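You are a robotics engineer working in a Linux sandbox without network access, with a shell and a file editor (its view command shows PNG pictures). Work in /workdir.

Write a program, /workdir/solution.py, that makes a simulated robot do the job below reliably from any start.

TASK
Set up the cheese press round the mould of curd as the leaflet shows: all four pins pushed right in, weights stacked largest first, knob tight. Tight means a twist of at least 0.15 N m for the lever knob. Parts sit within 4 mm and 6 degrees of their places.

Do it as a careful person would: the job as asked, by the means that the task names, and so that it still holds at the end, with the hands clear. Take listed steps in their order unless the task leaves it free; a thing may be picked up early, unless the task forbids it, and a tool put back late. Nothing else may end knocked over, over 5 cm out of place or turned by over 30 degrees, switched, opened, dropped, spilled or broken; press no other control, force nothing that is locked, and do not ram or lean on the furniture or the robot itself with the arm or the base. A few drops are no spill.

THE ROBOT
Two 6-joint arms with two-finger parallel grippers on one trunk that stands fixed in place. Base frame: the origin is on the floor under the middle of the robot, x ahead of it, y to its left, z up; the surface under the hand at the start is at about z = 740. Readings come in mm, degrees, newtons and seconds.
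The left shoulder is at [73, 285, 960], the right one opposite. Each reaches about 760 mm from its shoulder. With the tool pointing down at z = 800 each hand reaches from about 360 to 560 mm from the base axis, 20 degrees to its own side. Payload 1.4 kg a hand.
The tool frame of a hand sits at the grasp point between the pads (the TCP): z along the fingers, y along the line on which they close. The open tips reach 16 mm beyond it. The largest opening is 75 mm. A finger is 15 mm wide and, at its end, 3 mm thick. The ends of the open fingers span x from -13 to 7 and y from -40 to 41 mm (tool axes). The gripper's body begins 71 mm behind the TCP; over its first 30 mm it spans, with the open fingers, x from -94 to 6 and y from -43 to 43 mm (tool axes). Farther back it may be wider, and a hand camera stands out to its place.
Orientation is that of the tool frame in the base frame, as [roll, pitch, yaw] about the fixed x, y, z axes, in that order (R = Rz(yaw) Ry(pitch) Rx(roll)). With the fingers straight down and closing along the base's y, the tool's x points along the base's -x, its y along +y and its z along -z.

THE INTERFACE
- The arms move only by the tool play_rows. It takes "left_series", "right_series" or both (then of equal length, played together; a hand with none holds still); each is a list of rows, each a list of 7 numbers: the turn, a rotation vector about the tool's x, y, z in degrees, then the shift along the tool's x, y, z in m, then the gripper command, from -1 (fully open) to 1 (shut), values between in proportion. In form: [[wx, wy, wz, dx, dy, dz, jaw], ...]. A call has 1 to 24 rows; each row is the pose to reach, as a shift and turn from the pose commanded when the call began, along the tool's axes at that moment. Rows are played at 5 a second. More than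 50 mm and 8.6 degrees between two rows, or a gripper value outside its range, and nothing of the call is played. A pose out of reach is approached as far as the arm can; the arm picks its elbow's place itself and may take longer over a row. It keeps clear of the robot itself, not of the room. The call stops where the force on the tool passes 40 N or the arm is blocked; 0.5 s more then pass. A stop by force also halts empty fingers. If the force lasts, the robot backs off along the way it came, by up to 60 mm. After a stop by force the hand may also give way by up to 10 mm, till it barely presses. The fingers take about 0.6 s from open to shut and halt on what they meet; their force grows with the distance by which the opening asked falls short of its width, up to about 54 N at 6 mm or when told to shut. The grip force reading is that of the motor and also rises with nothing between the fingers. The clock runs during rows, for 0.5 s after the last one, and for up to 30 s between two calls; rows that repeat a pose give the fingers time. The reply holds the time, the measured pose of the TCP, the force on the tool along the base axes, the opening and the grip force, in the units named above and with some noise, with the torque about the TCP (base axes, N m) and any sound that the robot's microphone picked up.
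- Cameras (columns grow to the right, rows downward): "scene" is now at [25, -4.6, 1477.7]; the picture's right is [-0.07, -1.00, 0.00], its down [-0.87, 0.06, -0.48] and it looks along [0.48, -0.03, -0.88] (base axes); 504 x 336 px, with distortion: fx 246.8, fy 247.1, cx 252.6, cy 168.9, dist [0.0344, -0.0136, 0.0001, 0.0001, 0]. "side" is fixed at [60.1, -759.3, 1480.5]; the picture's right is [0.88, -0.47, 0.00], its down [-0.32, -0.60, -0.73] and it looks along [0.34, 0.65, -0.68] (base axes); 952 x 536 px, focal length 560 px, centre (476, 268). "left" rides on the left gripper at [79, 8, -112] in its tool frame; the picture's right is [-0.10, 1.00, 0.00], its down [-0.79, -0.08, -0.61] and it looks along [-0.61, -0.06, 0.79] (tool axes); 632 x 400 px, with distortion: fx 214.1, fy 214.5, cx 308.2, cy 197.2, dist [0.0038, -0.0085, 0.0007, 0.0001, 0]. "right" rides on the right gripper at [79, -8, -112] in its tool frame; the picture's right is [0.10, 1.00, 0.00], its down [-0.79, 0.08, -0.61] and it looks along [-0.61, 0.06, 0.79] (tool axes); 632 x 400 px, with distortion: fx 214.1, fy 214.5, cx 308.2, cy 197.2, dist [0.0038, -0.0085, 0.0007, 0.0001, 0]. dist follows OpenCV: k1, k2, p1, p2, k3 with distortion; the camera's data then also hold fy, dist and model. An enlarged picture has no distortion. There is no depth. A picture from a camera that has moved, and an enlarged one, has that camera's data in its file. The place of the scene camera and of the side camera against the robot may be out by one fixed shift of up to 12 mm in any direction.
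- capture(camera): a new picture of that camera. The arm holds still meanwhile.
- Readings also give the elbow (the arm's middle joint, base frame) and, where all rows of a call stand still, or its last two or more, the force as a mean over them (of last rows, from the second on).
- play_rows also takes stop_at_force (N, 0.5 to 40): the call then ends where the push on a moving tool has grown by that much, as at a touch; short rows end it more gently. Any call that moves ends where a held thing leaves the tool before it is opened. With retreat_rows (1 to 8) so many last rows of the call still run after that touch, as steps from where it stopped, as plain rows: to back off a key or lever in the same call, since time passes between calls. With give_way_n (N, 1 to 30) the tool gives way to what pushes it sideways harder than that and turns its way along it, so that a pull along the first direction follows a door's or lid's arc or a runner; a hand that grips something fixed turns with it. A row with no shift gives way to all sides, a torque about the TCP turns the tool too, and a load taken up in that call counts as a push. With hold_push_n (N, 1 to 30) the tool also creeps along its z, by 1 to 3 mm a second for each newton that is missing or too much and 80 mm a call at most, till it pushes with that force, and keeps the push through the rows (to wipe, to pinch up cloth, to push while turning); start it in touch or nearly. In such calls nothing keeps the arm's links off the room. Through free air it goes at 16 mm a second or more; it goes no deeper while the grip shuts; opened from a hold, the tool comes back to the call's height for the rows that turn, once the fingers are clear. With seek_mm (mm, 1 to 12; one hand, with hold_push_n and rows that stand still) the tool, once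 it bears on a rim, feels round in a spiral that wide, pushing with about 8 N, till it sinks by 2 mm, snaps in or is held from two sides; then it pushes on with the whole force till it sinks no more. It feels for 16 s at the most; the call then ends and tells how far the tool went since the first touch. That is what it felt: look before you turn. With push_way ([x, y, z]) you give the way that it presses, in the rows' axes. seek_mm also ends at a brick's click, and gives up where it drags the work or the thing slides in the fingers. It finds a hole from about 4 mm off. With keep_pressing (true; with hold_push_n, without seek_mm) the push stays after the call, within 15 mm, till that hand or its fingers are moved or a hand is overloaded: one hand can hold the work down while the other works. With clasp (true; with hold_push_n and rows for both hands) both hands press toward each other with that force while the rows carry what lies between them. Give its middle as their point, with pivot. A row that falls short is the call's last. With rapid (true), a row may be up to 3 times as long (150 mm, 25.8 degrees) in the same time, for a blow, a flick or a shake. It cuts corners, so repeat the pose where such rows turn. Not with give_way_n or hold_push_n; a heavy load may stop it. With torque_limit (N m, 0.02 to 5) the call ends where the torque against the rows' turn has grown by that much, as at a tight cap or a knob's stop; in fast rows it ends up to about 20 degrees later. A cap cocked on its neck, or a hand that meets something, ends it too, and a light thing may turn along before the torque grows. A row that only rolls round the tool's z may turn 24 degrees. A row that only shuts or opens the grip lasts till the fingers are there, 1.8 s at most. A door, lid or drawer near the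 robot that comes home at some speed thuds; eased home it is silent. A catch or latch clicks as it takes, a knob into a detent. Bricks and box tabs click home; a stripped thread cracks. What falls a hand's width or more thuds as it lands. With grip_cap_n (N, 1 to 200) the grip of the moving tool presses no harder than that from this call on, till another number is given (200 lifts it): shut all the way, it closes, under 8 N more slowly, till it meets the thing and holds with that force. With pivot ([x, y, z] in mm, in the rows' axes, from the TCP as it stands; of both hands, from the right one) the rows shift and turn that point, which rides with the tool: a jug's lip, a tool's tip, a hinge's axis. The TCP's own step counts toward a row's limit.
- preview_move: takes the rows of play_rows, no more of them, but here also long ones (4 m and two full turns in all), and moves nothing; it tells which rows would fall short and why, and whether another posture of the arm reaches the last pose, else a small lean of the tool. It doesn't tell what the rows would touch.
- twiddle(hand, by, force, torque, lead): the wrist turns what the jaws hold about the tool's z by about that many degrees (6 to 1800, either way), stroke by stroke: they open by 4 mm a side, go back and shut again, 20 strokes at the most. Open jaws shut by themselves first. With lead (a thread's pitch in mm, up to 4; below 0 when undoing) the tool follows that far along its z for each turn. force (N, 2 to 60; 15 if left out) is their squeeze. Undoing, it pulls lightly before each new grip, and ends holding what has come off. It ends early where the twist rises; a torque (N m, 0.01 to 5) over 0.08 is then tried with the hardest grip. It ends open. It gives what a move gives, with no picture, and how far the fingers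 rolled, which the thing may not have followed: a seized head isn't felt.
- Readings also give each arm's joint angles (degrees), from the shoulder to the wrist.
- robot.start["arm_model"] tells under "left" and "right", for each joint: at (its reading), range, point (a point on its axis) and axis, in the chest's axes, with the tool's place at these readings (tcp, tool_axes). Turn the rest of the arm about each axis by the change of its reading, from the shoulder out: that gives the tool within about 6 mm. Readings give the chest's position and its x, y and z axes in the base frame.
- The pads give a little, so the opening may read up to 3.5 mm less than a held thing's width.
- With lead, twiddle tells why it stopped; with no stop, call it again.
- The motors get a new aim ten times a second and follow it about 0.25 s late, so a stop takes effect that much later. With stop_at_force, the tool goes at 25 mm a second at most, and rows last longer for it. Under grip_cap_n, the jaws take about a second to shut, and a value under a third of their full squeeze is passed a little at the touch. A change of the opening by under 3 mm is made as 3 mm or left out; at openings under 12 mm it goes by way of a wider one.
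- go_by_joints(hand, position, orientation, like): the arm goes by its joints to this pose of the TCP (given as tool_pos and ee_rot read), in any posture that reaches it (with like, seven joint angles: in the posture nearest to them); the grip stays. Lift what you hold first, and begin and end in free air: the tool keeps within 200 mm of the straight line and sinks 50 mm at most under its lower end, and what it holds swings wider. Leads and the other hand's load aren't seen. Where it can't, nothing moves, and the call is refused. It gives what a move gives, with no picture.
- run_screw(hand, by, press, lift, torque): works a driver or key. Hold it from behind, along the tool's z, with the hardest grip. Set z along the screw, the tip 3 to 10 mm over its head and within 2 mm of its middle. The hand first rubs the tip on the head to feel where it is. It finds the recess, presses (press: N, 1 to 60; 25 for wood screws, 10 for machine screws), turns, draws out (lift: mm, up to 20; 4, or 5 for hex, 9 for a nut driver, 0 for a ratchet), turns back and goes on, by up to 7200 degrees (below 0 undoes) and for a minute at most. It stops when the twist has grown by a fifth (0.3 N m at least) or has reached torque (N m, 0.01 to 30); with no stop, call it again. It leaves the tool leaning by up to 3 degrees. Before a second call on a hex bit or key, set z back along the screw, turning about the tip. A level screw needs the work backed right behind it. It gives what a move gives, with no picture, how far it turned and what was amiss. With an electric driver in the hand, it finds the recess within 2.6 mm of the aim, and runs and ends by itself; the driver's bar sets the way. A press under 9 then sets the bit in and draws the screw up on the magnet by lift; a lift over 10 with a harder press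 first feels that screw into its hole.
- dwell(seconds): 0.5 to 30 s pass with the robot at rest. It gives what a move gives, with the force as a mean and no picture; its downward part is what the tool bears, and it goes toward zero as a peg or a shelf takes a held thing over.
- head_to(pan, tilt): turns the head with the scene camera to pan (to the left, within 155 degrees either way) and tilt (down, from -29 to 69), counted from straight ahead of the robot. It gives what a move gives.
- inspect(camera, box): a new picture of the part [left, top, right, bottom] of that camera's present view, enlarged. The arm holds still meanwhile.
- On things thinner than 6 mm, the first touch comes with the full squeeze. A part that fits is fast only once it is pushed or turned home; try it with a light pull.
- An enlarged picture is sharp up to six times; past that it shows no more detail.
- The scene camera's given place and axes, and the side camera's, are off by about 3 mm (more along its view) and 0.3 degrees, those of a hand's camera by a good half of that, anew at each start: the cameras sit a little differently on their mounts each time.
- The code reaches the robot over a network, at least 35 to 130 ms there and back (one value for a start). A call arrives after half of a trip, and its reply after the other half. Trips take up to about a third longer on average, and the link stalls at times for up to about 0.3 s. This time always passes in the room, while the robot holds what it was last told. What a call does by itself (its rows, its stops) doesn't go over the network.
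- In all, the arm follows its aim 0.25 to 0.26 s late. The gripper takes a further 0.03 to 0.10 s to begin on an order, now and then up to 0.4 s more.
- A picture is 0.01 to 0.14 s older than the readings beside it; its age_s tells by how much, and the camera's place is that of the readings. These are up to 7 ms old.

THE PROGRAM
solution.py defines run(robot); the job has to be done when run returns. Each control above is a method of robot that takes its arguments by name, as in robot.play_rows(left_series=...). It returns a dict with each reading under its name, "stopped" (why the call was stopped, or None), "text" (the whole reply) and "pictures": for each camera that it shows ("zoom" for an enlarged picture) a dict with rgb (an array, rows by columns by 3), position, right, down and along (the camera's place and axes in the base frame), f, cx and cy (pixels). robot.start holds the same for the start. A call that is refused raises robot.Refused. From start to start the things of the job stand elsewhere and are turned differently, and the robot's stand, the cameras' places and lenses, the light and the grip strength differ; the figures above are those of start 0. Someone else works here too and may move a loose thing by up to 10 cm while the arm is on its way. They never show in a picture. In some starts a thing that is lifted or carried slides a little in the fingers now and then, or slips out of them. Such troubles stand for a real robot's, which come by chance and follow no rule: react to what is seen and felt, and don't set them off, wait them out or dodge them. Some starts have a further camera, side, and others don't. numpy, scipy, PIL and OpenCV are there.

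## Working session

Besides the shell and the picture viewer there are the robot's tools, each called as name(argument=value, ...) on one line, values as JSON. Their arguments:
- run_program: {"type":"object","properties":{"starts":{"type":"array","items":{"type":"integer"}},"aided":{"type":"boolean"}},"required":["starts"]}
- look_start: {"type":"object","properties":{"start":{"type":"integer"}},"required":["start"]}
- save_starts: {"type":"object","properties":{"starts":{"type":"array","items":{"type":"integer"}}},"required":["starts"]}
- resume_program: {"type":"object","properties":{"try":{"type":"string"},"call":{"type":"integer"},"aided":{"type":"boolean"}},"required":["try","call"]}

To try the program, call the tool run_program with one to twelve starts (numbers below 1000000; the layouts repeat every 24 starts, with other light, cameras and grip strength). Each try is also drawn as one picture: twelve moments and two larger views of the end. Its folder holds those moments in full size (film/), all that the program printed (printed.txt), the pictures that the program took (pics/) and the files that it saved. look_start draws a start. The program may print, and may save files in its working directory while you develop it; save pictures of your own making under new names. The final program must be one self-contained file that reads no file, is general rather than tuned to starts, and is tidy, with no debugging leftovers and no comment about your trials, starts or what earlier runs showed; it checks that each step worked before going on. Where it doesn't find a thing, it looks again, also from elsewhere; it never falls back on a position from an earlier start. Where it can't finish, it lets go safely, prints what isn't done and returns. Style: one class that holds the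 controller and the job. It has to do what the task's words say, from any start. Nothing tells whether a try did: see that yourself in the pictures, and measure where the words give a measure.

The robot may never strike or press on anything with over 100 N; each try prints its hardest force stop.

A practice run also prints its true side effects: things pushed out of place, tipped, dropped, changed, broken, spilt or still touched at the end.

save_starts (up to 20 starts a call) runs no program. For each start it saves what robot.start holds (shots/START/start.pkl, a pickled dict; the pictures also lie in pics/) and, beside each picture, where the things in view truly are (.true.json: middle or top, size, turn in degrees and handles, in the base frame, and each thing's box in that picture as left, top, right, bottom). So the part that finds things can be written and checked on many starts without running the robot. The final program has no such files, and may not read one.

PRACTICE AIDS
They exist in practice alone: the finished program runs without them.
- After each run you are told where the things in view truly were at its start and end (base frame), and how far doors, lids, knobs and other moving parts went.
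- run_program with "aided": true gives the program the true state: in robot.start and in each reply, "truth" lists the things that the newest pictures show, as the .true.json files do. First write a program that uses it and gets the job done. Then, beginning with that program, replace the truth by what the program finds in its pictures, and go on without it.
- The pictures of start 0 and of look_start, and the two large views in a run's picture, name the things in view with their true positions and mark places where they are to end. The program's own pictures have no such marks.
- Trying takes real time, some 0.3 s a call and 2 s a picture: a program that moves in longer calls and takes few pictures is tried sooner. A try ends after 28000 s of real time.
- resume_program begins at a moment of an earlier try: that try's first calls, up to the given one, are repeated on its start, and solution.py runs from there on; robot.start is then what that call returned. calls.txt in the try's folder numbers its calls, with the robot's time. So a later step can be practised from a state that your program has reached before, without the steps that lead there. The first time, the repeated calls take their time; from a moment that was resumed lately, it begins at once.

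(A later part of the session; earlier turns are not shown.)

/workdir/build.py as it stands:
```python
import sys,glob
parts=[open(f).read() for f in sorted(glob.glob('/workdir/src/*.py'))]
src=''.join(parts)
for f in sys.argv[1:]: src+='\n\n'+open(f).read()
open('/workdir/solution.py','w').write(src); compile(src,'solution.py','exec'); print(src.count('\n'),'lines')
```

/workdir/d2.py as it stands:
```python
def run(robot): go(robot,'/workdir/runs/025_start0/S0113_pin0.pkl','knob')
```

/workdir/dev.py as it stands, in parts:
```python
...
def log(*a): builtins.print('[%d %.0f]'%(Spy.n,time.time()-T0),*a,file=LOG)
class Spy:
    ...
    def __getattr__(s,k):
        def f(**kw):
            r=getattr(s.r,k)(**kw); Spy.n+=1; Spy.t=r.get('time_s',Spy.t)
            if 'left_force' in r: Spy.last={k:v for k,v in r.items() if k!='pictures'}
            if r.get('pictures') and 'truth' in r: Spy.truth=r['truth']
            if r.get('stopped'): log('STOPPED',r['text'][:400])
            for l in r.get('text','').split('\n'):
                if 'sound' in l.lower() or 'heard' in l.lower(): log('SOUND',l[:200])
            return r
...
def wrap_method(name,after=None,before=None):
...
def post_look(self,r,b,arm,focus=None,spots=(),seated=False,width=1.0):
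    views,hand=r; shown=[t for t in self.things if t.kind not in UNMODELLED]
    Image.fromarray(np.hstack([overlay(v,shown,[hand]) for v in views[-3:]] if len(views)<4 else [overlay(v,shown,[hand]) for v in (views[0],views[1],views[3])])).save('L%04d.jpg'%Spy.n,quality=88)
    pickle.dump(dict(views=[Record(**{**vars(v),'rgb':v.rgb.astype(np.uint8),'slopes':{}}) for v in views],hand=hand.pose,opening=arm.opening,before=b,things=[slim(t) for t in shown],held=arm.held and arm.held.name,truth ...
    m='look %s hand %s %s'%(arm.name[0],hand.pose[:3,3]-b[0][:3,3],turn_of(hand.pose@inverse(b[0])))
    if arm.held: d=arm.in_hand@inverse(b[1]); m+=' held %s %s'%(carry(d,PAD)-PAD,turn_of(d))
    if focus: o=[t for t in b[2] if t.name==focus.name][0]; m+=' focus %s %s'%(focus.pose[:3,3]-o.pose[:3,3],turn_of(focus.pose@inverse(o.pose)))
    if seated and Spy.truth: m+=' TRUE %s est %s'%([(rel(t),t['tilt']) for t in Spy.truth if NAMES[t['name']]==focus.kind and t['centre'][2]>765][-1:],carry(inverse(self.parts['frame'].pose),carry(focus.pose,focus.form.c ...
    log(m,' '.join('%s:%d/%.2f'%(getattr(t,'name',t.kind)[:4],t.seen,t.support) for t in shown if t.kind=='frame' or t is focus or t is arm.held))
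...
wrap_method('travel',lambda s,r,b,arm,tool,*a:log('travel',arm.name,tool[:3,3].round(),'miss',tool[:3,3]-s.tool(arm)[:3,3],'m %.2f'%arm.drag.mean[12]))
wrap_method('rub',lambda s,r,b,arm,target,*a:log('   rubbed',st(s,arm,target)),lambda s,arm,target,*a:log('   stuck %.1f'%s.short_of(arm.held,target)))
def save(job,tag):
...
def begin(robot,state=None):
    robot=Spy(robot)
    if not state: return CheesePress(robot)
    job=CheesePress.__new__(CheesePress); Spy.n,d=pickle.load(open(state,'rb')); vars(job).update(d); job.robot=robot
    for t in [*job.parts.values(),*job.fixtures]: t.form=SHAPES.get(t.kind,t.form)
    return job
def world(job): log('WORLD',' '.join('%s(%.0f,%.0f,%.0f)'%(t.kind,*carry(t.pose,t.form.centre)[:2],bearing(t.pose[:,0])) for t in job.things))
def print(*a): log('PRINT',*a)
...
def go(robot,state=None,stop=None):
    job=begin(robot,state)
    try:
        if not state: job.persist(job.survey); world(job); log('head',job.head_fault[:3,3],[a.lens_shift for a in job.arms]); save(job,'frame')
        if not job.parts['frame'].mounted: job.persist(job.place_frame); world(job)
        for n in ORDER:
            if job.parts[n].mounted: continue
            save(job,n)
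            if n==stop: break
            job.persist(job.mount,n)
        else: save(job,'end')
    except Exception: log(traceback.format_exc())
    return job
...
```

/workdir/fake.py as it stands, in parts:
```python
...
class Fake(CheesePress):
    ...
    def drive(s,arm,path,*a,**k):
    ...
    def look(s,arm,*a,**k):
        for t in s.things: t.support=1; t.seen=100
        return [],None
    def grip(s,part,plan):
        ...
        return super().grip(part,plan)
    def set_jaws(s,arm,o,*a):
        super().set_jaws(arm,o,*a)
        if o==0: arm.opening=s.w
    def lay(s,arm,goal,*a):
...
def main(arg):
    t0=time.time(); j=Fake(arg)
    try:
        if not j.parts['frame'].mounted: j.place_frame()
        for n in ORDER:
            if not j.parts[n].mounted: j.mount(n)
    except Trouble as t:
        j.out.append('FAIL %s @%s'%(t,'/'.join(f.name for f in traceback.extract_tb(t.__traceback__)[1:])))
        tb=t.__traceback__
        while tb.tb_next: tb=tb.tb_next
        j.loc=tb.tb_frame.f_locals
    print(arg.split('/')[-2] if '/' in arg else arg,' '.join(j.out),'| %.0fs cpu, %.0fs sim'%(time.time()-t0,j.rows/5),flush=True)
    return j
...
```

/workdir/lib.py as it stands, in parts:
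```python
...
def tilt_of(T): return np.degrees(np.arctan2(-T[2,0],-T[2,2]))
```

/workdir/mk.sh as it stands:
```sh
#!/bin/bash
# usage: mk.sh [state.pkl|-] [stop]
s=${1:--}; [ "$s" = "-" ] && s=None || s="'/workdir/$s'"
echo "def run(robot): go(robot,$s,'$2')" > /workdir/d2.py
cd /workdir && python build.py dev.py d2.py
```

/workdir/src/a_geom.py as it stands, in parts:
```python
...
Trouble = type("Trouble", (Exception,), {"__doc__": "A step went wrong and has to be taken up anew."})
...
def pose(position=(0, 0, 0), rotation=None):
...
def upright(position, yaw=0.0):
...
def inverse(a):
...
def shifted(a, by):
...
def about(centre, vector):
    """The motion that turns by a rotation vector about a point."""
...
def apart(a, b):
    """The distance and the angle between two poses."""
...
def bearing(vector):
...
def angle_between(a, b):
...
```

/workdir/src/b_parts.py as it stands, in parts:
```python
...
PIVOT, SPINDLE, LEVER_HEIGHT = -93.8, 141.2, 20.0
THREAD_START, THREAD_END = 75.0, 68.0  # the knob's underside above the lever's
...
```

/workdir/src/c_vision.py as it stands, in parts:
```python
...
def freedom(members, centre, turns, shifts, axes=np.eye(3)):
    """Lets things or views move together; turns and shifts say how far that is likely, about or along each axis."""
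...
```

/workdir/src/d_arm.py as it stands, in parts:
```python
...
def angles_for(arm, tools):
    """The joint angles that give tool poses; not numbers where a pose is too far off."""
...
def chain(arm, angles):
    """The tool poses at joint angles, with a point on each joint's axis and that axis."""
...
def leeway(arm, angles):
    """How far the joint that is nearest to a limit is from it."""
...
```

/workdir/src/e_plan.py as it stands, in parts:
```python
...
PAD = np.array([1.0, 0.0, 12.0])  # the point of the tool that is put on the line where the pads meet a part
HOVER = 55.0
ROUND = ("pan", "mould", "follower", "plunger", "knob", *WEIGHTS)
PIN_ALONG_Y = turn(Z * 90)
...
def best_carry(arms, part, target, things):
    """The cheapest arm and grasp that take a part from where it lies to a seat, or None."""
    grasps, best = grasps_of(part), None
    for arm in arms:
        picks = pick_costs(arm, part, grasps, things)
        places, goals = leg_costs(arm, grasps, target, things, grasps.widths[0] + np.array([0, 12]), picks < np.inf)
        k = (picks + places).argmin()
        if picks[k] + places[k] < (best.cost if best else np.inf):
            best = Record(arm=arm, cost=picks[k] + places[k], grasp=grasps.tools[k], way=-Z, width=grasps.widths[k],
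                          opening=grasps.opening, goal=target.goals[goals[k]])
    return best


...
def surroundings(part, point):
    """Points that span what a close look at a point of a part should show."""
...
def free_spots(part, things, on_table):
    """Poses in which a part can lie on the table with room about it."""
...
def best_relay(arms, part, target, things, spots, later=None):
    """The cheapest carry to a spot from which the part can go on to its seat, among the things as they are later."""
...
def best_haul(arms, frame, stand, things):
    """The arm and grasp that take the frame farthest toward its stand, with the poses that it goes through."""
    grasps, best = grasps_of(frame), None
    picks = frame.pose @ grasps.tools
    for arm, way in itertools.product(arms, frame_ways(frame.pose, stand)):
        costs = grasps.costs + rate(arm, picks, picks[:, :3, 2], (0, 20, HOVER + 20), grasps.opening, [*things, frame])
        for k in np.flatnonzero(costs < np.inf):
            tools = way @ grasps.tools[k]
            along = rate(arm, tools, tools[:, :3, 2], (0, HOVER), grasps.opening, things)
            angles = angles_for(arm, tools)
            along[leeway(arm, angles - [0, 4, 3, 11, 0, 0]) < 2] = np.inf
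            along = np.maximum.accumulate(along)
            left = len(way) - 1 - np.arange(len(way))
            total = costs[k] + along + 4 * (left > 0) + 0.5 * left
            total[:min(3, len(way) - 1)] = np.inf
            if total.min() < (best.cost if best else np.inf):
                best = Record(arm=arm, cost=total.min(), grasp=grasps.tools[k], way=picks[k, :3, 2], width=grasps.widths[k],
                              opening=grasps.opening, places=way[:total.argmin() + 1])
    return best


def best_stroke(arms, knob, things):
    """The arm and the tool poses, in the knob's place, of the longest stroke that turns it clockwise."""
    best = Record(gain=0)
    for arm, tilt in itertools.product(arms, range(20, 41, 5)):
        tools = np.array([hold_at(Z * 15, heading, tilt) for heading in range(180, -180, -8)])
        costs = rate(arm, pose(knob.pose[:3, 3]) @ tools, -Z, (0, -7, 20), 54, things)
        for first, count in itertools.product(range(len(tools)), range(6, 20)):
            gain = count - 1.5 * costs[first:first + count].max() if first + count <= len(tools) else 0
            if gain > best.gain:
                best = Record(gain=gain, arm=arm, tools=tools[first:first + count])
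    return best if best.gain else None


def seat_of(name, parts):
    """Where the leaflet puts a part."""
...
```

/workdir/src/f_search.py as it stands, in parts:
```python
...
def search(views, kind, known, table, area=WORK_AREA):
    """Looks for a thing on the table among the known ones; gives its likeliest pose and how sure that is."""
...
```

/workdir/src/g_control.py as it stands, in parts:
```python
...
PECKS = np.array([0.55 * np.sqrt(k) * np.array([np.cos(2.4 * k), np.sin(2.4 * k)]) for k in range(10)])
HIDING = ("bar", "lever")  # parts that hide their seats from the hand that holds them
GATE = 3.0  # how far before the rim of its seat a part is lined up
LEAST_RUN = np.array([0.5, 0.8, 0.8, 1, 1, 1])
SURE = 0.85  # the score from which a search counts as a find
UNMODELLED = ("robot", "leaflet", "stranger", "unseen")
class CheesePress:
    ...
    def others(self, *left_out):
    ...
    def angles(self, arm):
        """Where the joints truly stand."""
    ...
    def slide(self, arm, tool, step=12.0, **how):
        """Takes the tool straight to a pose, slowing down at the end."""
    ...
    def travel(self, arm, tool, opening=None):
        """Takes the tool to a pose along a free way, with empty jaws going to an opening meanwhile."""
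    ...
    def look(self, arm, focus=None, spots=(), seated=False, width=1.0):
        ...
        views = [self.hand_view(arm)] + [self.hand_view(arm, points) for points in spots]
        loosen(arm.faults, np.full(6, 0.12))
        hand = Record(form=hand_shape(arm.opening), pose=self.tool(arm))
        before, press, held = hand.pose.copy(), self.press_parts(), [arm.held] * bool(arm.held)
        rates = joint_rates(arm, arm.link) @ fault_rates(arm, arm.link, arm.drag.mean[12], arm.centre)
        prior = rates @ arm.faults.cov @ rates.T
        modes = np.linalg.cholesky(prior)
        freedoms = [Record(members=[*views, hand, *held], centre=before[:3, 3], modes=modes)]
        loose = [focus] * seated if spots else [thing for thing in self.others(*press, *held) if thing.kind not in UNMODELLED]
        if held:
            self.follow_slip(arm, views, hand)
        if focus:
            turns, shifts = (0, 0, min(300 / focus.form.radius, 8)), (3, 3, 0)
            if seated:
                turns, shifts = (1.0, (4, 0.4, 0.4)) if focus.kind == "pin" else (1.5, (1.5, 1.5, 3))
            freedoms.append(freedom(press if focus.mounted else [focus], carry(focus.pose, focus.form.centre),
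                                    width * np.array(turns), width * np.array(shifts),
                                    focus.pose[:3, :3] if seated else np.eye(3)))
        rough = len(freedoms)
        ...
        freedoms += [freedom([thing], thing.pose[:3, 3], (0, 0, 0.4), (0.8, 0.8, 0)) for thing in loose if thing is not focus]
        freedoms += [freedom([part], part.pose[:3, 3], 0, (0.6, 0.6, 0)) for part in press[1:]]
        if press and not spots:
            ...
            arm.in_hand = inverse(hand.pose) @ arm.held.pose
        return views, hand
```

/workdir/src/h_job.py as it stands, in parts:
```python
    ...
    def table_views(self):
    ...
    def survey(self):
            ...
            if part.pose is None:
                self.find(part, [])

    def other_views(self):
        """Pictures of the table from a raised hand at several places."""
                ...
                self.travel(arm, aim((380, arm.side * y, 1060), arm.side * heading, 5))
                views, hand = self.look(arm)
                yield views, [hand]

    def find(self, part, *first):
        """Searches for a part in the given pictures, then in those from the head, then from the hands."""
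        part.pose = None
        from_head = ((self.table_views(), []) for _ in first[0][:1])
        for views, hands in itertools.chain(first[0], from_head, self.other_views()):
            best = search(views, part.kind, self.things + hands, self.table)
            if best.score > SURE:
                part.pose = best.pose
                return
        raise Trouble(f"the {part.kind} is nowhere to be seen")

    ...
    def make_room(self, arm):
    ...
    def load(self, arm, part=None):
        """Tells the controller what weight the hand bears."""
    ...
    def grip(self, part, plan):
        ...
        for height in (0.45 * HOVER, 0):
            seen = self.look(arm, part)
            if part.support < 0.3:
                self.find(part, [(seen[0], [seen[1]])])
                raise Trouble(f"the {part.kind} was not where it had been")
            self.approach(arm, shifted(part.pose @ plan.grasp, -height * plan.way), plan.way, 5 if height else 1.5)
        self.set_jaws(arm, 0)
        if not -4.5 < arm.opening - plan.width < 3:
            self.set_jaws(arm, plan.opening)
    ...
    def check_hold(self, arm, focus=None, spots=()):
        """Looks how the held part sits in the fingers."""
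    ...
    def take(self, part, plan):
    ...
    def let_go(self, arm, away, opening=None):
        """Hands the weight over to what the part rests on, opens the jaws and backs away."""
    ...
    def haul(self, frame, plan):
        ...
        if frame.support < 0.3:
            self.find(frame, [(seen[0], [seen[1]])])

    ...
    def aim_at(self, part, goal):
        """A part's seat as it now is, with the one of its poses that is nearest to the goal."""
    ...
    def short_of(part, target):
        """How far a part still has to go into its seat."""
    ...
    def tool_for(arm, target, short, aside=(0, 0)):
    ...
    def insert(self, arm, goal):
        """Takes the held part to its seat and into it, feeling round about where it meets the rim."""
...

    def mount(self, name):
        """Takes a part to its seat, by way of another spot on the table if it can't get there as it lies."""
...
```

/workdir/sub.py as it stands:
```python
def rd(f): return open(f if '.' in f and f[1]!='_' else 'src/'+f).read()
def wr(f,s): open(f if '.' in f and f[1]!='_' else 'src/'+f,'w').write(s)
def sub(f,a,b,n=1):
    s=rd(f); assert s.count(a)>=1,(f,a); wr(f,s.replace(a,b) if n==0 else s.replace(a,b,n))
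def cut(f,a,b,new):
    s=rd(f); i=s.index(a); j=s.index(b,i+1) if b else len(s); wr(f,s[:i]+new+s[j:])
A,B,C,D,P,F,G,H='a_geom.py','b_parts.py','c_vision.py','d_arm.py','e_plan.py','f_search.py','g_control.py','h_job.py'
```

```bash
cd /workdir && cat > e.py <<'E'
from sub import *
sub(G,'''                turns, shifts = (1.0, (4, 0.4, 0.4)) if focus.kind == "pin" else (1.5, (1.5, 1.5, 3))
''','''                turns, shifts = SEATED.get(focus.kind, (1.5, (1.5, 1.5, 3)))
''')
sub(G,'''HIDING = (''','''SEATED = dict(pin=(1.0, (4, 0.4, 0.4)), knob=((1, 1, 20), (1, 1, 3)))  # how a seated part may be turned and shifted
HIDING = (''')
sub(G,'''SURE = 0.85''','''TIGHT = 0.27  # the twist (N m) at which the knob is left
SURE = 0.85''')
sub(G,'''            freedoms.append(freedom(press if focus.mounted else [focus], ''','''            freedoms.append(freedom(press if focus.mounted and not seated else [focus], ''')
sub(G,'''(0.6, 0.6, 0)) for part in press[1:]]''','''(0.6, 0.6, 0)) for part in press[1:] if part is not focus]''')
sub(G,'''        loose = [focus] * seated if spots else''','''        loose = [focus] * (seated and not focus.mounted) if spots else''')
sub(H,'''    def find(self, part, *first):
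        """Searches for a part in the given pictures, then in those from the head, then from the hands."""
        part.pose = None
        from_head = ((self.table_views(), []) for _ in first[0][:1])
        for views, hands in itertools.chain(first[0], from_head, self.other_views()):
            best = search(views, part.kind, self.things + hands, self.table)
            if best.score > SURE:
                part.pose = best.pose
                return
''','''    def sightings(self, seen):
        """Sets of pictures, each with the hands that hide things in it: the given ones, the head's, the hands'."""
        yield from seen
        yield self.table_views(), []
        yield from self.other_views()

    def find(self, part, *seen):
        """Searches the table for a part, from one place after another."""
        part.pose = None
        for views, hands in self.sightings(seen):
            best = search(views, part.kind, self.things + hands, self.table)
            if best.score > SURE:
                part.pose = best.pose
                return
''')
sub(H,"self.find(part, [])","self.find(part)")
sub(H,"self.find(part, [(seen[0], [seen[1]])])","self.find(part, seen)")
sub(H,"self.find(frame, [(seen[0], [seen[1]])])","self.find(frame, seen)")
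sub(H,'''                views, hand = self.look(arm)
                yield views, [hand]''','''                yield self.look(arm)''')
sub(G,"        return views, hand\n","        return views, [hand]\n")
sub(H,'''            seen = self.look(arm, part)
            if part.support < 0.3:''','''            seen = self.look(arm, part, seated=plan.seated)
            if part.support < 0.3 and not plan.seated:
                self.look(arm, part, [surroundings(part, part.form.centre)])
            if part.support < 0.3:''')
sub(G,'''        loose = [focus] * (seated and not focus.mounted) if spots else [thing for thing in self.others(*press, *held) if thing.kind not in UNMODELLED]
''','''        loose = [thing for thing in self.others(*press, *held) if (thing is focus if spots else thing.kind not in UNMODELLED)]
''')
sub(P,"opening=grasps.opening, goal=target.goals[goals[k]])","opening=grasps.opening, goal=target.goals[goals[k]], seated=False)")
sub(P,"opening=grasps.opening, places=way[:total.argmin() + 1])","opening=grasps.opening, places=way[:total.argmin() + 1], seated=False)")
sub(H,"        self.set_jaws(arm, 0)\n","        self.set_jaws(arm, 0, grip_cap_n=200)\n")
cut(H,"    def mount(self, name):",None,'''    def carry_plan(self, part):
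        """How to take a part to its seat; it is first laid elsewhere if it can't well get there as it lies."""
        target = seat_of(part.name, self.parts)
        plan = best_carry(self.arms, part, target, self.others(part))
        if not plan or plan.cost > 7:
            spots = free_spots(part, self.others(part), self.on_table)
            relay = best_relay(self.arms, part, target, self.others(part), spots)
            if relay and (not plan or relay.cost + 2 < plan.cost):
                self.take(part, relay)
                self.lay(relay.arm, relay.goal)
                plan = best_carry(self.arms, part, target, self.others(part))
        if not plan:
            raise Trouble(f"no hand can take the {part.kind} to its place")
        return plan

    def leave_seated(self, arm, target):
        """Lets go of a part in its seat and tells whether it is then seen to sit there."""
        part = arm.held
        if part.kind == "pin":
            self.let_go(arm, -30 * target.way)
            self.slide(arm, shifted(self.tool(arm), 60 * Z - 15 * target.way))
        else:
            self.let_go(arm, -(target.depth + 25) * target.way)
        part.pose = target.goal
        self.look(arm, part, [surroundings(part, part.form.centre)] if part.form.radius < 45 else (), seated=True)
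        if part.support < 0.25:
            self.find(part)
            raise Trouble(f"the {part.kind} did not stay in its place")
        goal = self.aim_at(part, part.pose).goal
        tilt = angle_between(part.pose[:3, 2], goal[:3, 2])
        return self.short_of(part, target) < 3 and apart(part.pose, goal)[0] < 4.5 and tilt < 5

    def mount(self, name):
        """Takes a part to its seat, and grips and seats it anew if it isn't right in."""
        part = self.parts[name]
        plan = self.carry_plan(part)
        self.take(part, plan)
        for _ in range(3):
            target = self.insert(plan.arm, plan.goal)
            if name == "knob":
                self.start_thread(plan.arm)
            if self.leave_seated(plan.arm, target):
                part.pose, part.mounted = self.aim_at(part, part.pose).goal, True
                return
            plan.way, plan.seated = target.way, True
            self.grip(part, plan)
            self.slide(plan.arm, self.tool_for(plan.arm, target, target.depth + 25), 6, free=False)
        raise Trouble(f"the {part.kind} does not stay right in")

    # ---- the knob

    def start_thread(self, arm):
        """Turns the knob a little as it is held, pressing it lightly on the thread."""
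        tool, centre = self.tool(arm), arm.held.pose[:3, 3]
        path = angles_for(arm, np.array([about(centre, -Z * angle) @ tool for angle in range(0, 31, 5)]))
        self.drive(arm, path[:np.argmin(np.r_[leeway(arm, path) > 5, False]) or 1], (-2 * Z, PAD), free=False)

    def look_at_knob(self, arm):
        """Finds the knob's height on the spindle anew; gives how far it still stands above the weights."""
        knob = self.parts["knob"]
        self.look(arm, knob, [surroundings(knob, knob.form.centre)], seated=True)
        lever = self.parts["lever"].pose
        local = inverse(lever) @ knob.pose
        height = np.clip(local[2, 3], THREAD_END, THREAD_START)
        knob.pose = lever @ upright((SPINDLE, 0, height), bearing(local[:, 0]))
        return local[2, 3] - THREAD_END

    def tighten(self):
        """Screws the knob down stroke by stroke, till it is seen on the weights and twice resists a fresh grip."""
        knob = self.parts["knob"]
        stroke = best_stroke(self.arms, knob, self.others(knob))
        if not stroke:
            raise Trouble("no hand can turn the knob")
        arm, resisted = stroke.arm, 0
        self.make_room(arm)
        self.travel(arm, pose(knob.pose[:3, 3] + 30 * Z) @ stroke.tools[0], KNOB_OPENING)
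        for count in range(60):
            if resisted or count % 4 == 0:
                gap = self.look_at_knob(arm)
                if resisted >= 2 and gap < 4:
                    self.slide(arm, shifted(self.tool(arm), 35 * Z))
                    return
                self.slide(arm, pose(knob.pose[:3, 3]) @ stroke.tools[0])
            path = angles_for(arm, pose(knob.pose[:3, 3]) @ stroke.tools)
            self.set_jaws(arm, 0, grip_cap_n=20)
            if arm.opening < 26:
                raise Trouble("the knob did not come between the pads")
            resisted = resisted + 1 if self.drive(arm, path, free=False, torque_limit=TIGHT)["stopped"] else 0
            self.set_jaws(arm, KNOB_OPENING)
            self.drive(arm, path[np.linalg.norm(path - self.angles(arm), axis=1).argmin()::-1])
        raise Trouble("the knob does not get tight")

    # ---- the whole job

    def recover(self):
        """Backs the hands away after a mishap, lays down what they still hold and looks for what they lost."""
        for arm in self.arms:
            part = arm.held
            if part and arm.opening > arm.width - 5:
                self.slide(arm, shifted(self.tool(arm), -30 * Y if False else 40 * Z))
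                self.check_hold(arm)
                plan = best_lay(arm, part, self.others(part), free_spots(part, self.others(part), self.on_table))
                self.lay(arm, plan)
            elif part:
                arm.held = None
                self.load(arm)
                self.set_jaws(arm, 75)
                self.slide(arm, shifted(self.tool(arm), 40 * Z))
                self.find(part)

    def persist(self, step, *arguments):
        """Does a step, taking it up anew when it goes wrong."""
        for left in range(5, -1, -1):
            try:
                return step(*arguments)
            except Trouble as trouble:
                if not left or any(arm.held for arm in self.arms):
                    raise
                print(f"{trouble}; trying again")
''')
sub(P,"HOVER = 55.0\n","HOVER, KNOB_OPENING = 55.0, 54.0\n")
sub(P,"-Z, (0, -7, 20), 54, things)","-Z, (0, -7, 30), KNOB_OPENING, things)")
sub('dev.py',"views,hand=r;","views,(hand,)=r;")
sub('dev.py',"        else: save(job,'end')\n","""        else:
            save(job,'tighten')
            if stop!='tighten': job.persist(job.tighten); save(job,'end')
""")
sub('dev.py',"    return job\nJL","    import resource; log('RSS',resource.getrusage(0).ru_maxrss//1024,'cpu %.0f'%time.process_time())\n    return job\nJL")
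sub('dev.py',"if r.get('stopped'): log('STOPPED',r['text'][:400])","if r.get('stopped') or 'out of reach' in r.get('text',''): log('STOPPED',r.get('stopped'),[l for l in r['text'].split('\\n') if not l.startswith(('left_','right_','chest','head','time'))])")
sub('dev.py',"wrap_method('rub',","wrap_method('leave_seated',lambda s,r,b,*a:log('SEATED',r))\nwrap_method('haul',lambda s,r,b,frame,plan:log('HAULED',frame.pose[:2,3],bearing(frame.pose[:,0]),'wanted',plan.places[-1][:2,3],bearing(plan.places[-1][:,0])))\nwrap_method('rub',")
sub('dev.py',"pickle.dump(dict(views=","pickle.dump(dict(views=")
sub('fake.py',"        return [],None","        return [],[]")
sub('fake.py',"    def set_jaws(s,arm,o,*a):\n        super().set_jaws(arm,o,*a)","    def set_jaws(s,arm,o,*a,**k):\n        super().set_jaws(arm,o,*a,**k)")
sub('fake.py',"            if not j.parts[n].mounted: j.mount(n)\n","            if not j.parts[n].mounted: j.mount(n)\n        s=best_stroke(j.arms,j.parts['knob'],j.others(j.parts['knob'])); j.out.append('stroke %s%d/%d'%(s.arm.name[0],len(s.tools),tilt_of(s.tools[0])) if s else 'NOSTROKE')\n")
E
python e.py && python build.py && (OMP_NUM_THREADS=1 timeout 500 python fake.py 2 3 4 8 > o1.txt & OMP_NUM_THREADS=1 timeout 500 python fake.py 1 6 7 10; wait; cat o1.txt); df -h /workdir | tail -1; du -sh runs
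```

```text
1808 lines
1 bar:L25/4.0 >(570,300,-29) fram:L50/10.1 >(460,-45,0) fram:R50/2.3 >(459,-45,-70) pan:L30/1.1 moul:L25/1.0 foll:L25/1.2 bar:L35/2.3 pin0:R5/3.1 >(330,-90,90) pin0:R25/1.3 pin1:R0/3.4 >(330,-90,90) pin1:R25/1.3 plun:R35/1.2 leve:R35/4.5 >(390,180,29) leve:L35/2.4 pin2:R0/3.7 >(360,-420,29) pin2:R30/1.5 pin3:R-10/4.1 >(330,-420,-90) pin3:R25/1.4 blac:R35/1.7 red:R50/2.1 gree:R35/1.6 yell:R35/1.7 knob:R35/1.1 stroke r13/40 | 35s cpu, 752s sim
6 bar:R15/4.5 >(390,-570,59) leve:L10/6.2 >(360,210,-120) fram:R50/9.1 >(475,-59,-166) fram:L50/1.1 >(475,-60,-119) pan:L35/1.4 moul:L30/1.2 foll:L35/1.1 bar:R35/2.7 pin0:R15/3.0 >(390,60,29) pin0:L25/1.3 pin1:R15/3.0 >(450,-390,29) pin1:R25/1.4 plun:L40/1.6 leve:R30/3.9 pin2:R15/3.1 >(300,-210,-59) pin2:L30/1.4 pin3:R10/3.3 >(360,-510,0) pin3:R25/1.7 blac:R30/1.3 red:R35/1.6 gree:R30/1.5 yell:R30/1.6 knob:R40/1.2 stroke r15/40 | 36s cpu, 793s sim
7 bar:L20/3.9 >(300,630,59) fram:L50/1.1 >(459,270,-119) pan:L35/1.3 moul:L25/1.0 foll:L25/1.0 bar:L30/2.2 pin0:R0/3.4 >(420,-60,-29) pin0:L30/1.3 pin1:R0/3.4 >(420,-60,-29) pin1:L25/1.3 plun:L25/1.0 leve:L25/4.0 pin2:R5/3.2 >(420,-60,-29) pin2:L30/1.4 pin3:R5/3.1 >(420,-60,-29) pin3:L25/1.3 blac:L30/1.4 red:R50/2.4 gree:L30/1.6 yell:L40/1.8 knob:R50/2.2 stroke l16/40 | 17s cpu, 739s sim
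10 bar:L15/4.3 >(270,660,90) fram:L50/1.5 >(429,210,-59) pan:L25/1.2 moul:L25/1.0 foll:L25/1.0 bar:L25/1.8 pin0:L5/3.1 >(240,-60,-90) pin0:L25/1.3 pin1:L5/3.2 >(240,-90,-90) pin1:L25/1.3 plun:L50/2.1 leve:L30/2.4 pin2:L5/3.3 >(240,-60,-90) pin2:L30/1.5 pin3:R5/3.4 >(360,-180,-29) pin3:L30/1.6 blac:L35/1.3 red:L50/2.1 gree:L50/2.6 yell:L35/1.7 knob:R50/3.0 [LIMIT -2 let_go] stroke l12/40 | 20s cpu, 677s sim
2 bar:R20/4.8 >(390,-570,-150) fram:L60/0.8 >(475,-44,-109) pan:L25/1.3 moul:R30/1.1 foll:L30/1.1 bar:R35/3.1 pin0:R5/3.2 >(360,60,-29) pin0:L25/1.3 pin1:R5/3.2 >(390,-450,-90) pin1:R25/1.4 plun:L40/1.4 leve:R30/4.4 pin2:R0/4.0 >(390,-240,-29) pin2:L45/1.9 pin3:R0/3.6 >(330,-570,0) pin3:R25/1.5 blac:R30/1.3 red:R30/1.5 gree:R30/1.6 yell:R30/1.6 knob:R40/1.3 stroke r15/40 | 16s cpu, 728s sim
3 bar:R20/4.4 >(420,-600,-150) fram:R50/1.5 >(475,-45,-119) pan:L30/1.3 moul:R35/1.1 foll:L30/1.2 bar:R35/2.7 pin0:R5/3.2 >(360,-240,-59) pin0:L35/1.4 pin1:R5/3.2 >(360,-240,-59) pin1:L35/1.4 plun:L40/1.2 leve:R30/4.1 pin2:R10/3.2 >(330,-240,-59) pin2:L35/1.4 pin3:R30/1.9 blac:R30/1.3 red:R30/1.6 gree:R30/1.6 yell:R30/1.6 knob:R30/1.1 stroke r16/40 | 11s cpu, 715s sim
4 bar:R20/4.4 >(390,-600,59) fram:R50/1.2 >(475,-105,-110) pan:L30/1.2 moul:L35/1.3 foll:L40/1.3 bar:R35/2.6 pin0:R30/3.4 pin1:R25/1.7 plun:L45/1.7 leve:R30/4.0 pin2:R20/3.1 >(420,90,29) pin2:L30/1.4 pin3:R25/1.7 blac:R30/1.3 red:R45/1.9 gree:R30/1.6 yell:R30/1.6 knob:R50/1.6 stroke r15/40 | 11s cpu, 631s sim
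8 bar:L35/5.2 >(510,690,29) fram:L50/1.2 >(429,165,-80) pan:L40/1.6 moul:L25/1.0 foll:L25/0.9 bar:L35/2.9 pin0:R0/3.5 >(390,-120,-59) pin0:L25/1.3 pin1:R0/3.4 >(390,-120,-59) pin1:L30/1.3 plun:L25/1.0 leve:L30/2.6 pin2:R0/3.6 >(390,-120,-59) pin2:L30/1.4 pin3:R0/3.6 >(390,-150,-59) pin3:L25/1.4 blac:L35/1.3 red:R45/1.9 gree:R45/1.9 yell:R45/1.9 knob:R45/1.4 stroke l14/40 | 19s cpu, 724s sim
/dev/vda        252G  5.1G   77G   7% /
1.5G	runs
```

```bash
cd /workdir && ./mk.sh - tighten && (nohup sh -c 'for i in $(seq 1 400); do free -m | awk "/Mem/{print \$3}"; sleep 10; done' > mem.txt 2>/dev/null &)
```

```text
1919 lines
```

run_program(starts=[25,26,27,28,30,31,32,34], aided=true)

```text
start 25: the program ran to its end; ended at 100 s after 33 calls; force stops 0; side effects: cheese frame is still touched; picture: runs/035_start25/film.png
truly, at the start (base frame, mm): press frame middle [493.0, -56.0, 850.0], turned 86.0 degrees; whey pan middle [483.0, 217.0, 750.0], turned 10.0 degrees; cheese mould middle [333.0, 168.0, 775.0], turned -112.0 degrees; follower disc middle [319.0, 375.0, 761.0], turned -13.0 degrees; guide bar middle [338.0, -52.0, 749.0], turned -88.0 degrees; plunger rod middle [237.0, 245.0, 777.0], turned 42.0 degrees; press lever middle [235.0, 44.0, 781.0], turned 89.0 degrees; steel pin middle [308.0, -216.0, 749.0], turned -117.0 degrees; steel pin middle [289.0, -253.0, 749.0], turned -117.0 degrees; steel pin middle [270.0, -289.0, 749.0], turned -117.0 degrees; steel pin middle [251.0, -327.0, 749.0], turned -117.0 degrees; black weight middle [419.0, -297.0, 746.0], turned -173.0 degrees; red weight middle [694.0, -384.0, 746.0], turned -97.0 degrees; green weight middle [529.0, -312.0, 746.0], turned -35.0 degrees;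 yellow weight middle [459.0, -416.0, 746.0], turned -107.0 degrees; lever knob middle [542.0, -440.0, 754.0], turned -27.0 degrees
truly, at the end (base frame, mm): press frame middle [491.0, -55.0, 851.0], turned 87.0 degrees; whey pan middle [483.0, 217.0, 750.0], turned 10.0 degrees; cheese mould middle [333.0, 168.0, 775.0], turned -112.0 degrees; follower disc middle [319.0, 375.0, 761.0], turned -13.0 degrees; guide bar middle [423.0, 450.0, 749.0], turned 90.0 degrees; plunger rod middle [237.0, 245.0, 777.0], turned 42.0 degrees; press lever middle [235.0, 44.0, 781.0], turned 89.0 degrees; steel pin middle [308.0, -216.0, 749.0], turned -117.0 degrees; steel pin middle [289.0, -253.0, 749.0], turned -117.0 degrees; steel pin middle [270.0, -289.0, 749.0], turned -117.0 degrees; steel pin middle [251.0, -327.0, 749.0], turned -117.0 degrees; black weight middle [419.0, -297.0, 746.0], turned -173.0 degrees; red weight middle [694.0, -384.0, 746.0], turned -97.0 degrees; green weight middle [529.0, -312.0, 746.0], turned -35.0 degrees; yellow weight middle [459.0, -416.0, 746.0], turned -107.0 degrees; lever knob middle [542.0, -440.0, 754.0], turned -27.0 degrees

start 26: the program ran to its end; ended at 99 s after 32 calls; force stops 0; side effects: cheese frame is still touched; picture: runs/035_start26/film.png
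truly, at the start (base frame, mm): press frame middle [556.0, -8.0, 850.0], turned -102.0 degrees; whey pan middle [342.0, 382.0, 750.0], turned 170.0 degrees; cheese mould middle [391.0, 150.0, 775.0], turned 93.0 degrees; follower disc middle [541.0, 296.0, 761.0], turned 158.0 degrees; guide bar middle [389.0, -38.0, 749.0], turned -94.0 degrees; plunger rod middle [385.0, 269.0, 777.0], turned 77.0 degrees; press lever middle [294.0, -63.0, 781.0], turned -83.0 degrees; steel pin middle [321.0, -317.0, 749.0], turned -101.0 degrees; steel pin middle [312.0, -358.0, 749.0], turned -101.0 degrees; steel pin middle [305.0, -398.0, 749.0], turned -101.0 degrees; steel pin middle [297.0, -439.0, 749.0], turned -101.0 degrees; black weight middle [442.0, -324.0, 746.0], turned -74.0 degrees; red weight middle [518.0, -361.0, 746.0], turned -86.0 degrees; green weight middle [549.0, -256.0, 746.0], turned -118.0 degrees; yellow weight middle [466.0, -432.0, 746.0], turned -124.0 degrees; lever knob middle [588.0, -592.0, 754.0], turned -17.0 degrees
truly, at the end (base frame, mm): press frame middle [554.0, -8.0, 851.0], turned -102.0 degrees; whey pan middle [342.0, 382.0, 750.0], turned 170.0 degrees; cheese mould middle [391.0, 150.0, 775.0], turned 93.0 degrees; follower disc middle [541.0, 296.0, 761.0], turned 158.0 degrees; guide bar middle [429.0, -536.0, 749.0], turned -180.0 degrees; plunger rod middle [385.0, 269.0, 777.0], turned 77.0 degrees; press lever middle [294.0, -63.0, 781.0], turned -83.0 degrees; steel pin middle [321.0, -317.0, 749.0], turned -101.0 degrees; steel pin middle [312.0, -358.0, 749.0], turned -101.0 degrees; steel pin middle [305.0, -398.0, 749.0], turned -101.0 degrees; steel pin middle [297.0, -439.0, 749.0], turned -101.0 degrees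; black weight middle [442.0, -324.0, 746.0], turned -74.0 degrees; red weight middle [518.0, -361.0, 746.0], turned -86.0 degrees; green weight middle [549.0, -256.0, 746.0], turned -118.0 degrees; yellow weight middle [466.0, -432.0, 746.0], turned -124.0 degrees; lever knob middle [588.0, -592.0, 754.0], turned -17.0 degrees

start 27: the program ran to its end; ended at 92 s after 31 calls; force stops 0; side effects: cheese frame is still touched; picture: runs/035_start27/film.png
truly, at the start (base frame, mm): press frame middle [547.0, -60.0, 850.0], turned -82.0 degrees; whey pan middle [596.0, 197.0, 750.0], turned -107.0 degrees; cheese mould middle [378.0, 184.0, 775.0], turned -175.0 degrees; follower disc middle [389.0, 434.0, 761.0], turned -111.0 degrees; guide bar middle [369.0, -55.0, 749.0], turned -107.0 degrees; plunger rod middle [509.0, 329.0, 777.0], turned 95.0 degrees; press lever middle [277.0, -75.0, 781.0], turned -92.0 degrees; steel pin middle [311.0, -341.0, 749.0], turned -79.0 degrees; steel pin middle [319.0, -382.0, 749.0], turned -79.0 degrees; steel pin middle [326.0, -422.0, 749.0], turned -79.0 degrees; steel pin middle [334.0, -463.0, 749.0], turned -79.0 degrees; black weight middle [465.0, -286.0, 746.0], turned 109.0 degrees; red weight middle [551.0, -454.0, 746.0], turned 131.0 degrees; green weight middle [587.0, -309.0, 746.0], turned -94.0 degrees; yellow weight middle [529.0, -371.0, 746.0], turned -105.0 degrees; lever knob middle [426.0, -511.0, 754.0], turned 42.0 degrees
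truly, at the end (base frame, mm): press frame middle [547.0, -60.0, 850.0], turned -82.0 degrees; whey pan middle [596.0, 197.0, 750.0], turned -107.0 degrees; cheese mould middle [378.0, 184.0, 775.0], turned -175.0 degrees; follower disc middle [389.0, 434.0, 761.0], turned -111.0 degrees; guide bar middle [427.0, -605.0, 749.0], turned 150.0 degrees; plunger rod middle [509.0, 329.0, 777.0], turned 95.0 degrees; press lever middle [277.0, -75.0, 781.0], turned -92.0 degrees; steel pin middle [311.0, -341.0, 749.0], turned -79.0 degrees; steel pin middle [319.0, -382.0, 749.0], turned -79.0 degrees; steel pin middle [326.0, -422.0, 749.0], turned -79.0 degrees; steel pin middle [334.0, -463.0, 749.0], turned -79.0 degrees; black weight middle [465.0, -286.0, 746.0], turned 109.0 degrees; red weight middle [551.0, -454.0, 746.0], turned 131.0 degrees; green weight middle [587.0, -309.0, 746.0], turned -94.0 degrees; yellow weight middle [529.0, -371.0, 746.0], turned -105.0 degrees; lever knob middle [426.0, -511.0, 754.0], turned 42.0 degrees

start 28: the program ran to its end; ended at 351 s after 159 calls; force stops 0; side effects: cheese pin is still touched; picture: runs/035_start28/film.png
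truly, at the start (base frame, mm): press frame middle [540.0, -98.0, 850.0], turned -89.0 degrees; whey pan middle [540.0, 158.0, 750.0], turned -62.0 degrees; cheese mould middle [386.0, 228.0, 775.0], turned -121.0 degrees; follower disc middle [616.0, 311.0, 761.0], turned 24.0 degrees; guide bar middle [396.0, -35.0, 749.0], turned -91.0 degrees; plunger rod middle [378.0, 363.0, 777.0], turned 77.0 degrees; press lever middle [310.0, -56.0, 781.0], turned -90.0 degrees; steel pin middle [372.0, -306.0, 749.0], turned -90.0 degrees; steel pin middle [372.0, -348.0, 749.0], turned -90.0 degrees; steel pin middle [372.0, -389.0, 749.0], turned -90.0 degrees; steel pin middle [373.0, -431.0, 749.0], turned -90.0 degrees; black weight middle [463.0, -360.0, 746.0], turned -84.0 degrees; red weight middle [673.0, -429.0, 746.0], turned -151.0 degrees; green weight middle [566.0, -416.0, 746.0], turned -95.0 degrees; yellow weight middle [542.0, -491.0, 746.0], turned -92.0 degrees; lever knob middle [664.0, -502.0, 754.0], turned -129.0 degrees
truly, at the end (base frame, mm): press frame middle [481.0, -90.0, 850.0], turned -110.0 degrees; whey pan middle [492.0, -62.0, 780.0], turned -145.0 degrees; cheese mould middle [494.0, -63.0, 809.0], turned 147.0 degrees; follower disc middle [494.0, -63.0, 835.0], turned 3.0 degrees; guide bar middle [491.0, -61.0, 885.0], turned -110.0 degrees; plunger rod middle [378.0, 363.0, 777.0], turned 77.0 degrees; press lever middle [310.0, -56.0, 781.0], turned -90.0 degrees; steel pin middle [372.0, -306.0, 749.0], turned -90.0 degrees; steel pin middle [372.0, -348.0, 749.0], turned -90.0 degrees; steel pin middle [372.0, -389.0, 749.0], turned -90.0 degrees; steel pin middle [481.0, 30.0, 893.0], turned -110.0 degrees; black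 weight middle [463.0, -360.0, 746.0], turned -84.0 degrees; red weight middle [673.0, -429.0, 746.0], turned -151.0 degrees; green weight middle [566.0, -416.0, 746.0], turned -95.0 degrees; yellow weight middle [542.0, -491.0, 746.0], turned -92.0 degrees; lever knob middle [664.0, -502.0, 754.0], turned -129.0 degrees

start 30: the program ran to its end; ended at 138 s after 51 calls; force stops 0; side effects: cheese frame is still touched; picture: runs/035_start30/film.png
truly, at the start (base frame, mm): press frame middle [533.0, -59.0, 850.0], turned 79.0 degrees; whey pan middle [648.0, 238.0, 750.0], turned -179.0 degrees; cheese mould middle [448.0, 181.0, 775.0], turned 81.0 degrees; follower disc middle [576.0, 372.0, 761.0], turned 48.0 degrees; guide bar middle [360.0, -140.0, 749.0], turned -84.0 degrees; plunger rod middle [348.0, 338.0, 777.0], turned -155.0 degrees; press lever middle [279.0, -77.0, 781.0], turned -89.0 degrees; steel pin middle [354.0, -309.0, 749.0], turned -95.0 degrees; steel pin middle [350.0, -351.0, 749.0], turned -95.0 degrees; steel pin middle [346.0, -392.0, 749.0], turned -95.0 degrees; steel pin middle [343.0, -434.0, 749.0], turned -95.0 degrees; black weight middle [441.0, -317.0, 746.0], turned -18.0 degrees; red weight middle [627.0, -372.0, 746.0], turned -27.0 degrees; green weight middle [554.0, -316.0, 746.0], turned -5.0 degrees; yellow weight middle [511.0, -442.0, 746.0], turned -66.0 degrees; lever knob middle [526.0, -652.0, 754.0], turned 110.0 degrees
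truly, at the end (base frame, mm): press frame middle [474.0, -62.0, 852.0], turned 149.0 degrees; whey pan middle [648.0, 238.0, 750.0], turned -179.0 degrees; cheese mould middle [448.0, 181.0, 775.0], turned 81.0 degrees; follower disc middle [576.0, 372.0, 761.0], turned 48.0 degrees; guide bar middle [519.0, -541.0, 749.0], turned 150.0 degrees; plunger rod middle [348.0, 338.0, 777.0], turned -155.0 degrees; press lever middle [373.0, -634.0, 781.0], turned 120.0 degrees; steel pin middle [354.0, -309.0, 749.0], turned -95.0 degrees; steel pin middle [350.0, -351.0, 749.0], turned -95.0 degrees; steel pin middle [346.0, -392.0, 749.0], turned -95.0 degrees; steel pin middle [343.0, -434.0, 749.0], turned -95.0 degrees; black weight middle [441.0, -317.0, 746.0], turned -18.0 degrees; red weight middle [627.0, -372.0, 746.0], turned -27.0 degrees; green weight middle [554.0, -316.0, 746.0], turned -5.0 degrees; yellow weight middle [511.0, -442.0, 746.0], turned -66.0 degrees; lever knob middle [526.0, -652.0, 754.0], turned 110.0 degrees

start 31: the program ran to its end; ended at 118 s after 38 calls; force stops 0; side effects: cheese frame is still touched; picture: runs/035_start31/film.png
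truly, at the start (base frame, mm): press frame middle [484.0, 235.0, 850.0], turned -90.0 degrees; whey pan middle [618.0, 490.0, 750.0], turned -6.0 degrees; cheese mould middle [358.0, 507.0, 775.0], turned 5.0 degrees; follower disc middle [445.0, 633.0, 761.0], turned -11.0 degrees; guide bar middle [353.0, 221.0, 749.0], turned -88.0 degrees; plunger rod middle [371.0, 423.0, 777.0], turned -168.0 degrees; press lever middle [236.0, 273.0, 781.0], turned -93.0 degrees; steel pin middle [295.0, -2.0, 749.0], turned -82.0 degrees; steel pin middle [301.0, -44.0, 749.0], turned -82.0 degrees; steel pin middle [307.0, -84.0, 749.0], turned -82.0 degrees; steel pin middle [313.0, -126.0, 749.0], turned -82.0 degrees; black weight middle [395.0, 27.0, 746.0], turned -86.0 degrees; red weight middle [551.0, -142.0, 746.0], turned 95.0 degrees; green weight middle [501.0, 29.0, 746.0], turned 57.0 degrees; yellow weight middle [466.0, -140.0, 746.0], turned -107.0 degrees; lever knob middle [573.0, -216.0, 754.0], turned 82.0 degrees
truly, at the end (base frame, mm): press frame middle [466.0, 266.0, 850.0], turned -121.0 degrees; whey pan middle [618.0, 490.0, 750.0], turned -6.0 degrees; cheese mould middle [358.0, 507.0, 775.0], turned 5.0 degrees; follower disc middle [445.0, 633.0, 761.0], turned -11.0 degrees; guide bar middle [246.0, 598.0, 749.0], turned 90.0 degrees; plunger rod middle [371.0, 423.0, 777.0], turned -168.0 degrees; press lever middle [236.0, 273.0, 781.0], turned -93.0 degrees; steel pin middle [295.0, -2.0, 749.0], turned -82.0 degrees; steel pin middle [301.0, -44.0, 749.0], turned -82.0 degrees; steel pin middle [307.0, -84.0, 749.0], turned -82.0 degrees; steel pin middle [313.0, -126.0, 749.0], turned -82.0 degrees; black weight middle [395.0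, 27.0, 746.0], turned -86.0 degrees; red weight middle [551.0, -142.0, 746.0], turned 95.0 degrees; green weight middle [501.0, 29.0, 746.0], turned 57.0 degrees; yellow weight middle [466.0, -140.0, 746.0], turned -107.0 degrees; lever knob middle [573.0, -216.0, 754.0], turned 82.0 degrees

start 32: the program ran to its end; ended at 909 s after 468 calls; force stops 0; side effects: none; picture: runs/035_start32/film.png
truly, at the start (base frame, mm): press frame middle [510.0, 180.0, 850.0], turned -90.0 degrees; whey pan middle [656.0, 453.0, 750.0], turned -22.0 degrees; cheese mould middle [475.0, 517.0, 775.0], turned -92.0 degrees; follower disc middle [346.0, 614.0, 761.0], turned -38.0 degrees; guide bar middle [369.0, 254.0, 749.0], turned -86.0 degrees; plunger rod middle [470.0, 406.0, 777.0], turned -125.0 degrees; press lever middle [290.0, 281.0, 781.0], turned -87.0 degrees; steel pin middle [298.0, -28.0, 749.0], turned -89.0 degrees; steel pin middle [299.0, -70.0, 749.0], turned -89.0 degrees; steel pin middle [299.0, -111.0, 749.0], turned -89.0 degrees; steel pin middle [300.0, -153.0, 749.0], turned -89.0 degrees; black weight middle [442.0, -70.0, 746.0], turned -93.0 degrees; red weight middle [652.0, -200.0, 746.0], turned -33.0 degrees; green weight middle [584.0, -37.0, 746.0], turned 105.0 degrees; yellow weight middle [547.0, -106.0, 746.0], turned -158.0 degrees; lever knob middle [563.0, -233.0, 754.0], turned -59.0 degrees
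truly, at the end (base frame, mm): press frame middle [439.0, 183.0, 850.0], turned -81.0 degrees; whey pan middle [437.0, 213.0, 780.0], turned -58.0 degrees; cheese mould middle [436.0, 213.0, 809.0], turned -173.0 degrees; follower disc middle [436.0, 213.0, 835.0], turned -89.0 degrees; guide bar middle [435.0, 213.0, 884.0], turned -81.0 degrees; plunger rod middle [436.0, 213.0, 883.0], turned -161.0 degrees; press lever middle [436.0, 204.0, 961.0], turned -81.0 degrees; steel pin middle [453.0, 130.0, 946.0], turned -81.0 degrees; steel pin middle [427.0, 298.0, 930.0], turned -81.0 degrees; steel pin middle [444.0, 128.0, 897.0], turned -81.0 degrees; steel pin middle [417.0, 297.0, 897.0], turned -81.0 degrees; black weight middle [459.0, 64.0, 944.0], turned -82.0 degrees; red weight middle [460.0, 65.0, 955.0], turned -8.0 degrees; green weight middle [460.0, 65.0, 967.0], turned 114.0 degrees; yellow weight middle [459.0, 65.0, 979.0], turned -149.0 degrees; lever knob middle [459.0, 64.0, 1007.0], turned -50.0 degrees

start 34: the program ran to its end; ended at 73 s after 20 calls; force stops 0; side effects: none; picture: runs/035_start34/film.png
truly, at the start (base frame, mm): press frame middle [446.0, 223.0, 850.0], turned -90.0 degrees; whey pan middle [547.0, 474.0, 750.0], turned 170.0 degrees; cheese mould middle [360.0, 508.0, 775.0], turned -120.0 degrees; follower disc middle [373.0, 722.0, 761.0], turned -26.0 degrees; guide bar middle [325.0, 260.0, 749.0], turned -90.0 degrees; plunger rod middle [601.0, 669.0, 777.0], turned 107.0 degrees; press lever middle [242.0, 280.0, 781.0], turned -83.0 degrees; steel pin middle [310.0, 42.0, 749.0], turned -86.0 degrees; steel pin middle [313.0, 0.0, 749.0], turned -86.0 degrees; steel pin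 middle [316.0, -41.0, 749.0], turned -86.0 degrees; steel pin middle [319.0, -83.0, 749.0], turned -86.0 degrees; black weight middle [439.0, -30.0, 746.0], turned -74.0 degrees; red weight middle [593.0, -45.0, 746.0], turned -88.0 degrees; green weight middle [588.0, 52.0, 746.0], turned 97.0 degrees; yellow weight middle [447.0, -133.0, 746.0], turned 166.0 degrees; lever knob middle [606.0, -204.0, 754.0], turned -97.0 degrees
truly, at the end (base frame, mm): press frame middle [446.0, 223.0, 850.0], turned -90.0 degrees; whey pan middle [547.0, 474.0, 750.0], turned 170.0 degrees; cheese mould middle [360.0, 508.0, 775.0], turned -120.0 degrees; follower disc middle [373.0, 722.0, 761.0], turned -26.0 degrees; guide bar middle [325.0, 260.0, 749.0], turned -91.0 degrees; plunger rod middle [601.0, 669.0, 777.0], turned 107.0 degrees; press lever middle [242.0, 280.0, 781.0], turned -83.0 degrees; steel pin middle [310.0, 42.0, 749.0], turned -86.0 degrees; steel pin middle [313.0, 0.0, 749.0], turned -86.0 degrees; steel pin middle [316.0, -41.0, 749.0], turned -86.0 degrees; steel pin middle [319.0, -83.0, 749.0], turned -86.0 degrees; black weight middle [439.0, -30.0, 746.0], turned -74.0 degrees; red weight middle [593.0, -45.0, 746.0], turned -88.0 degrees; green weight middle [588.0, 52.0, 746.0], turned 97.0 degrees; yellow weight middle [447.0, -133.0, 746.0], turned 166.0 degrees; lever knob middle [606.0, -204.0, 754.0], turned -97.0 degrees
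```

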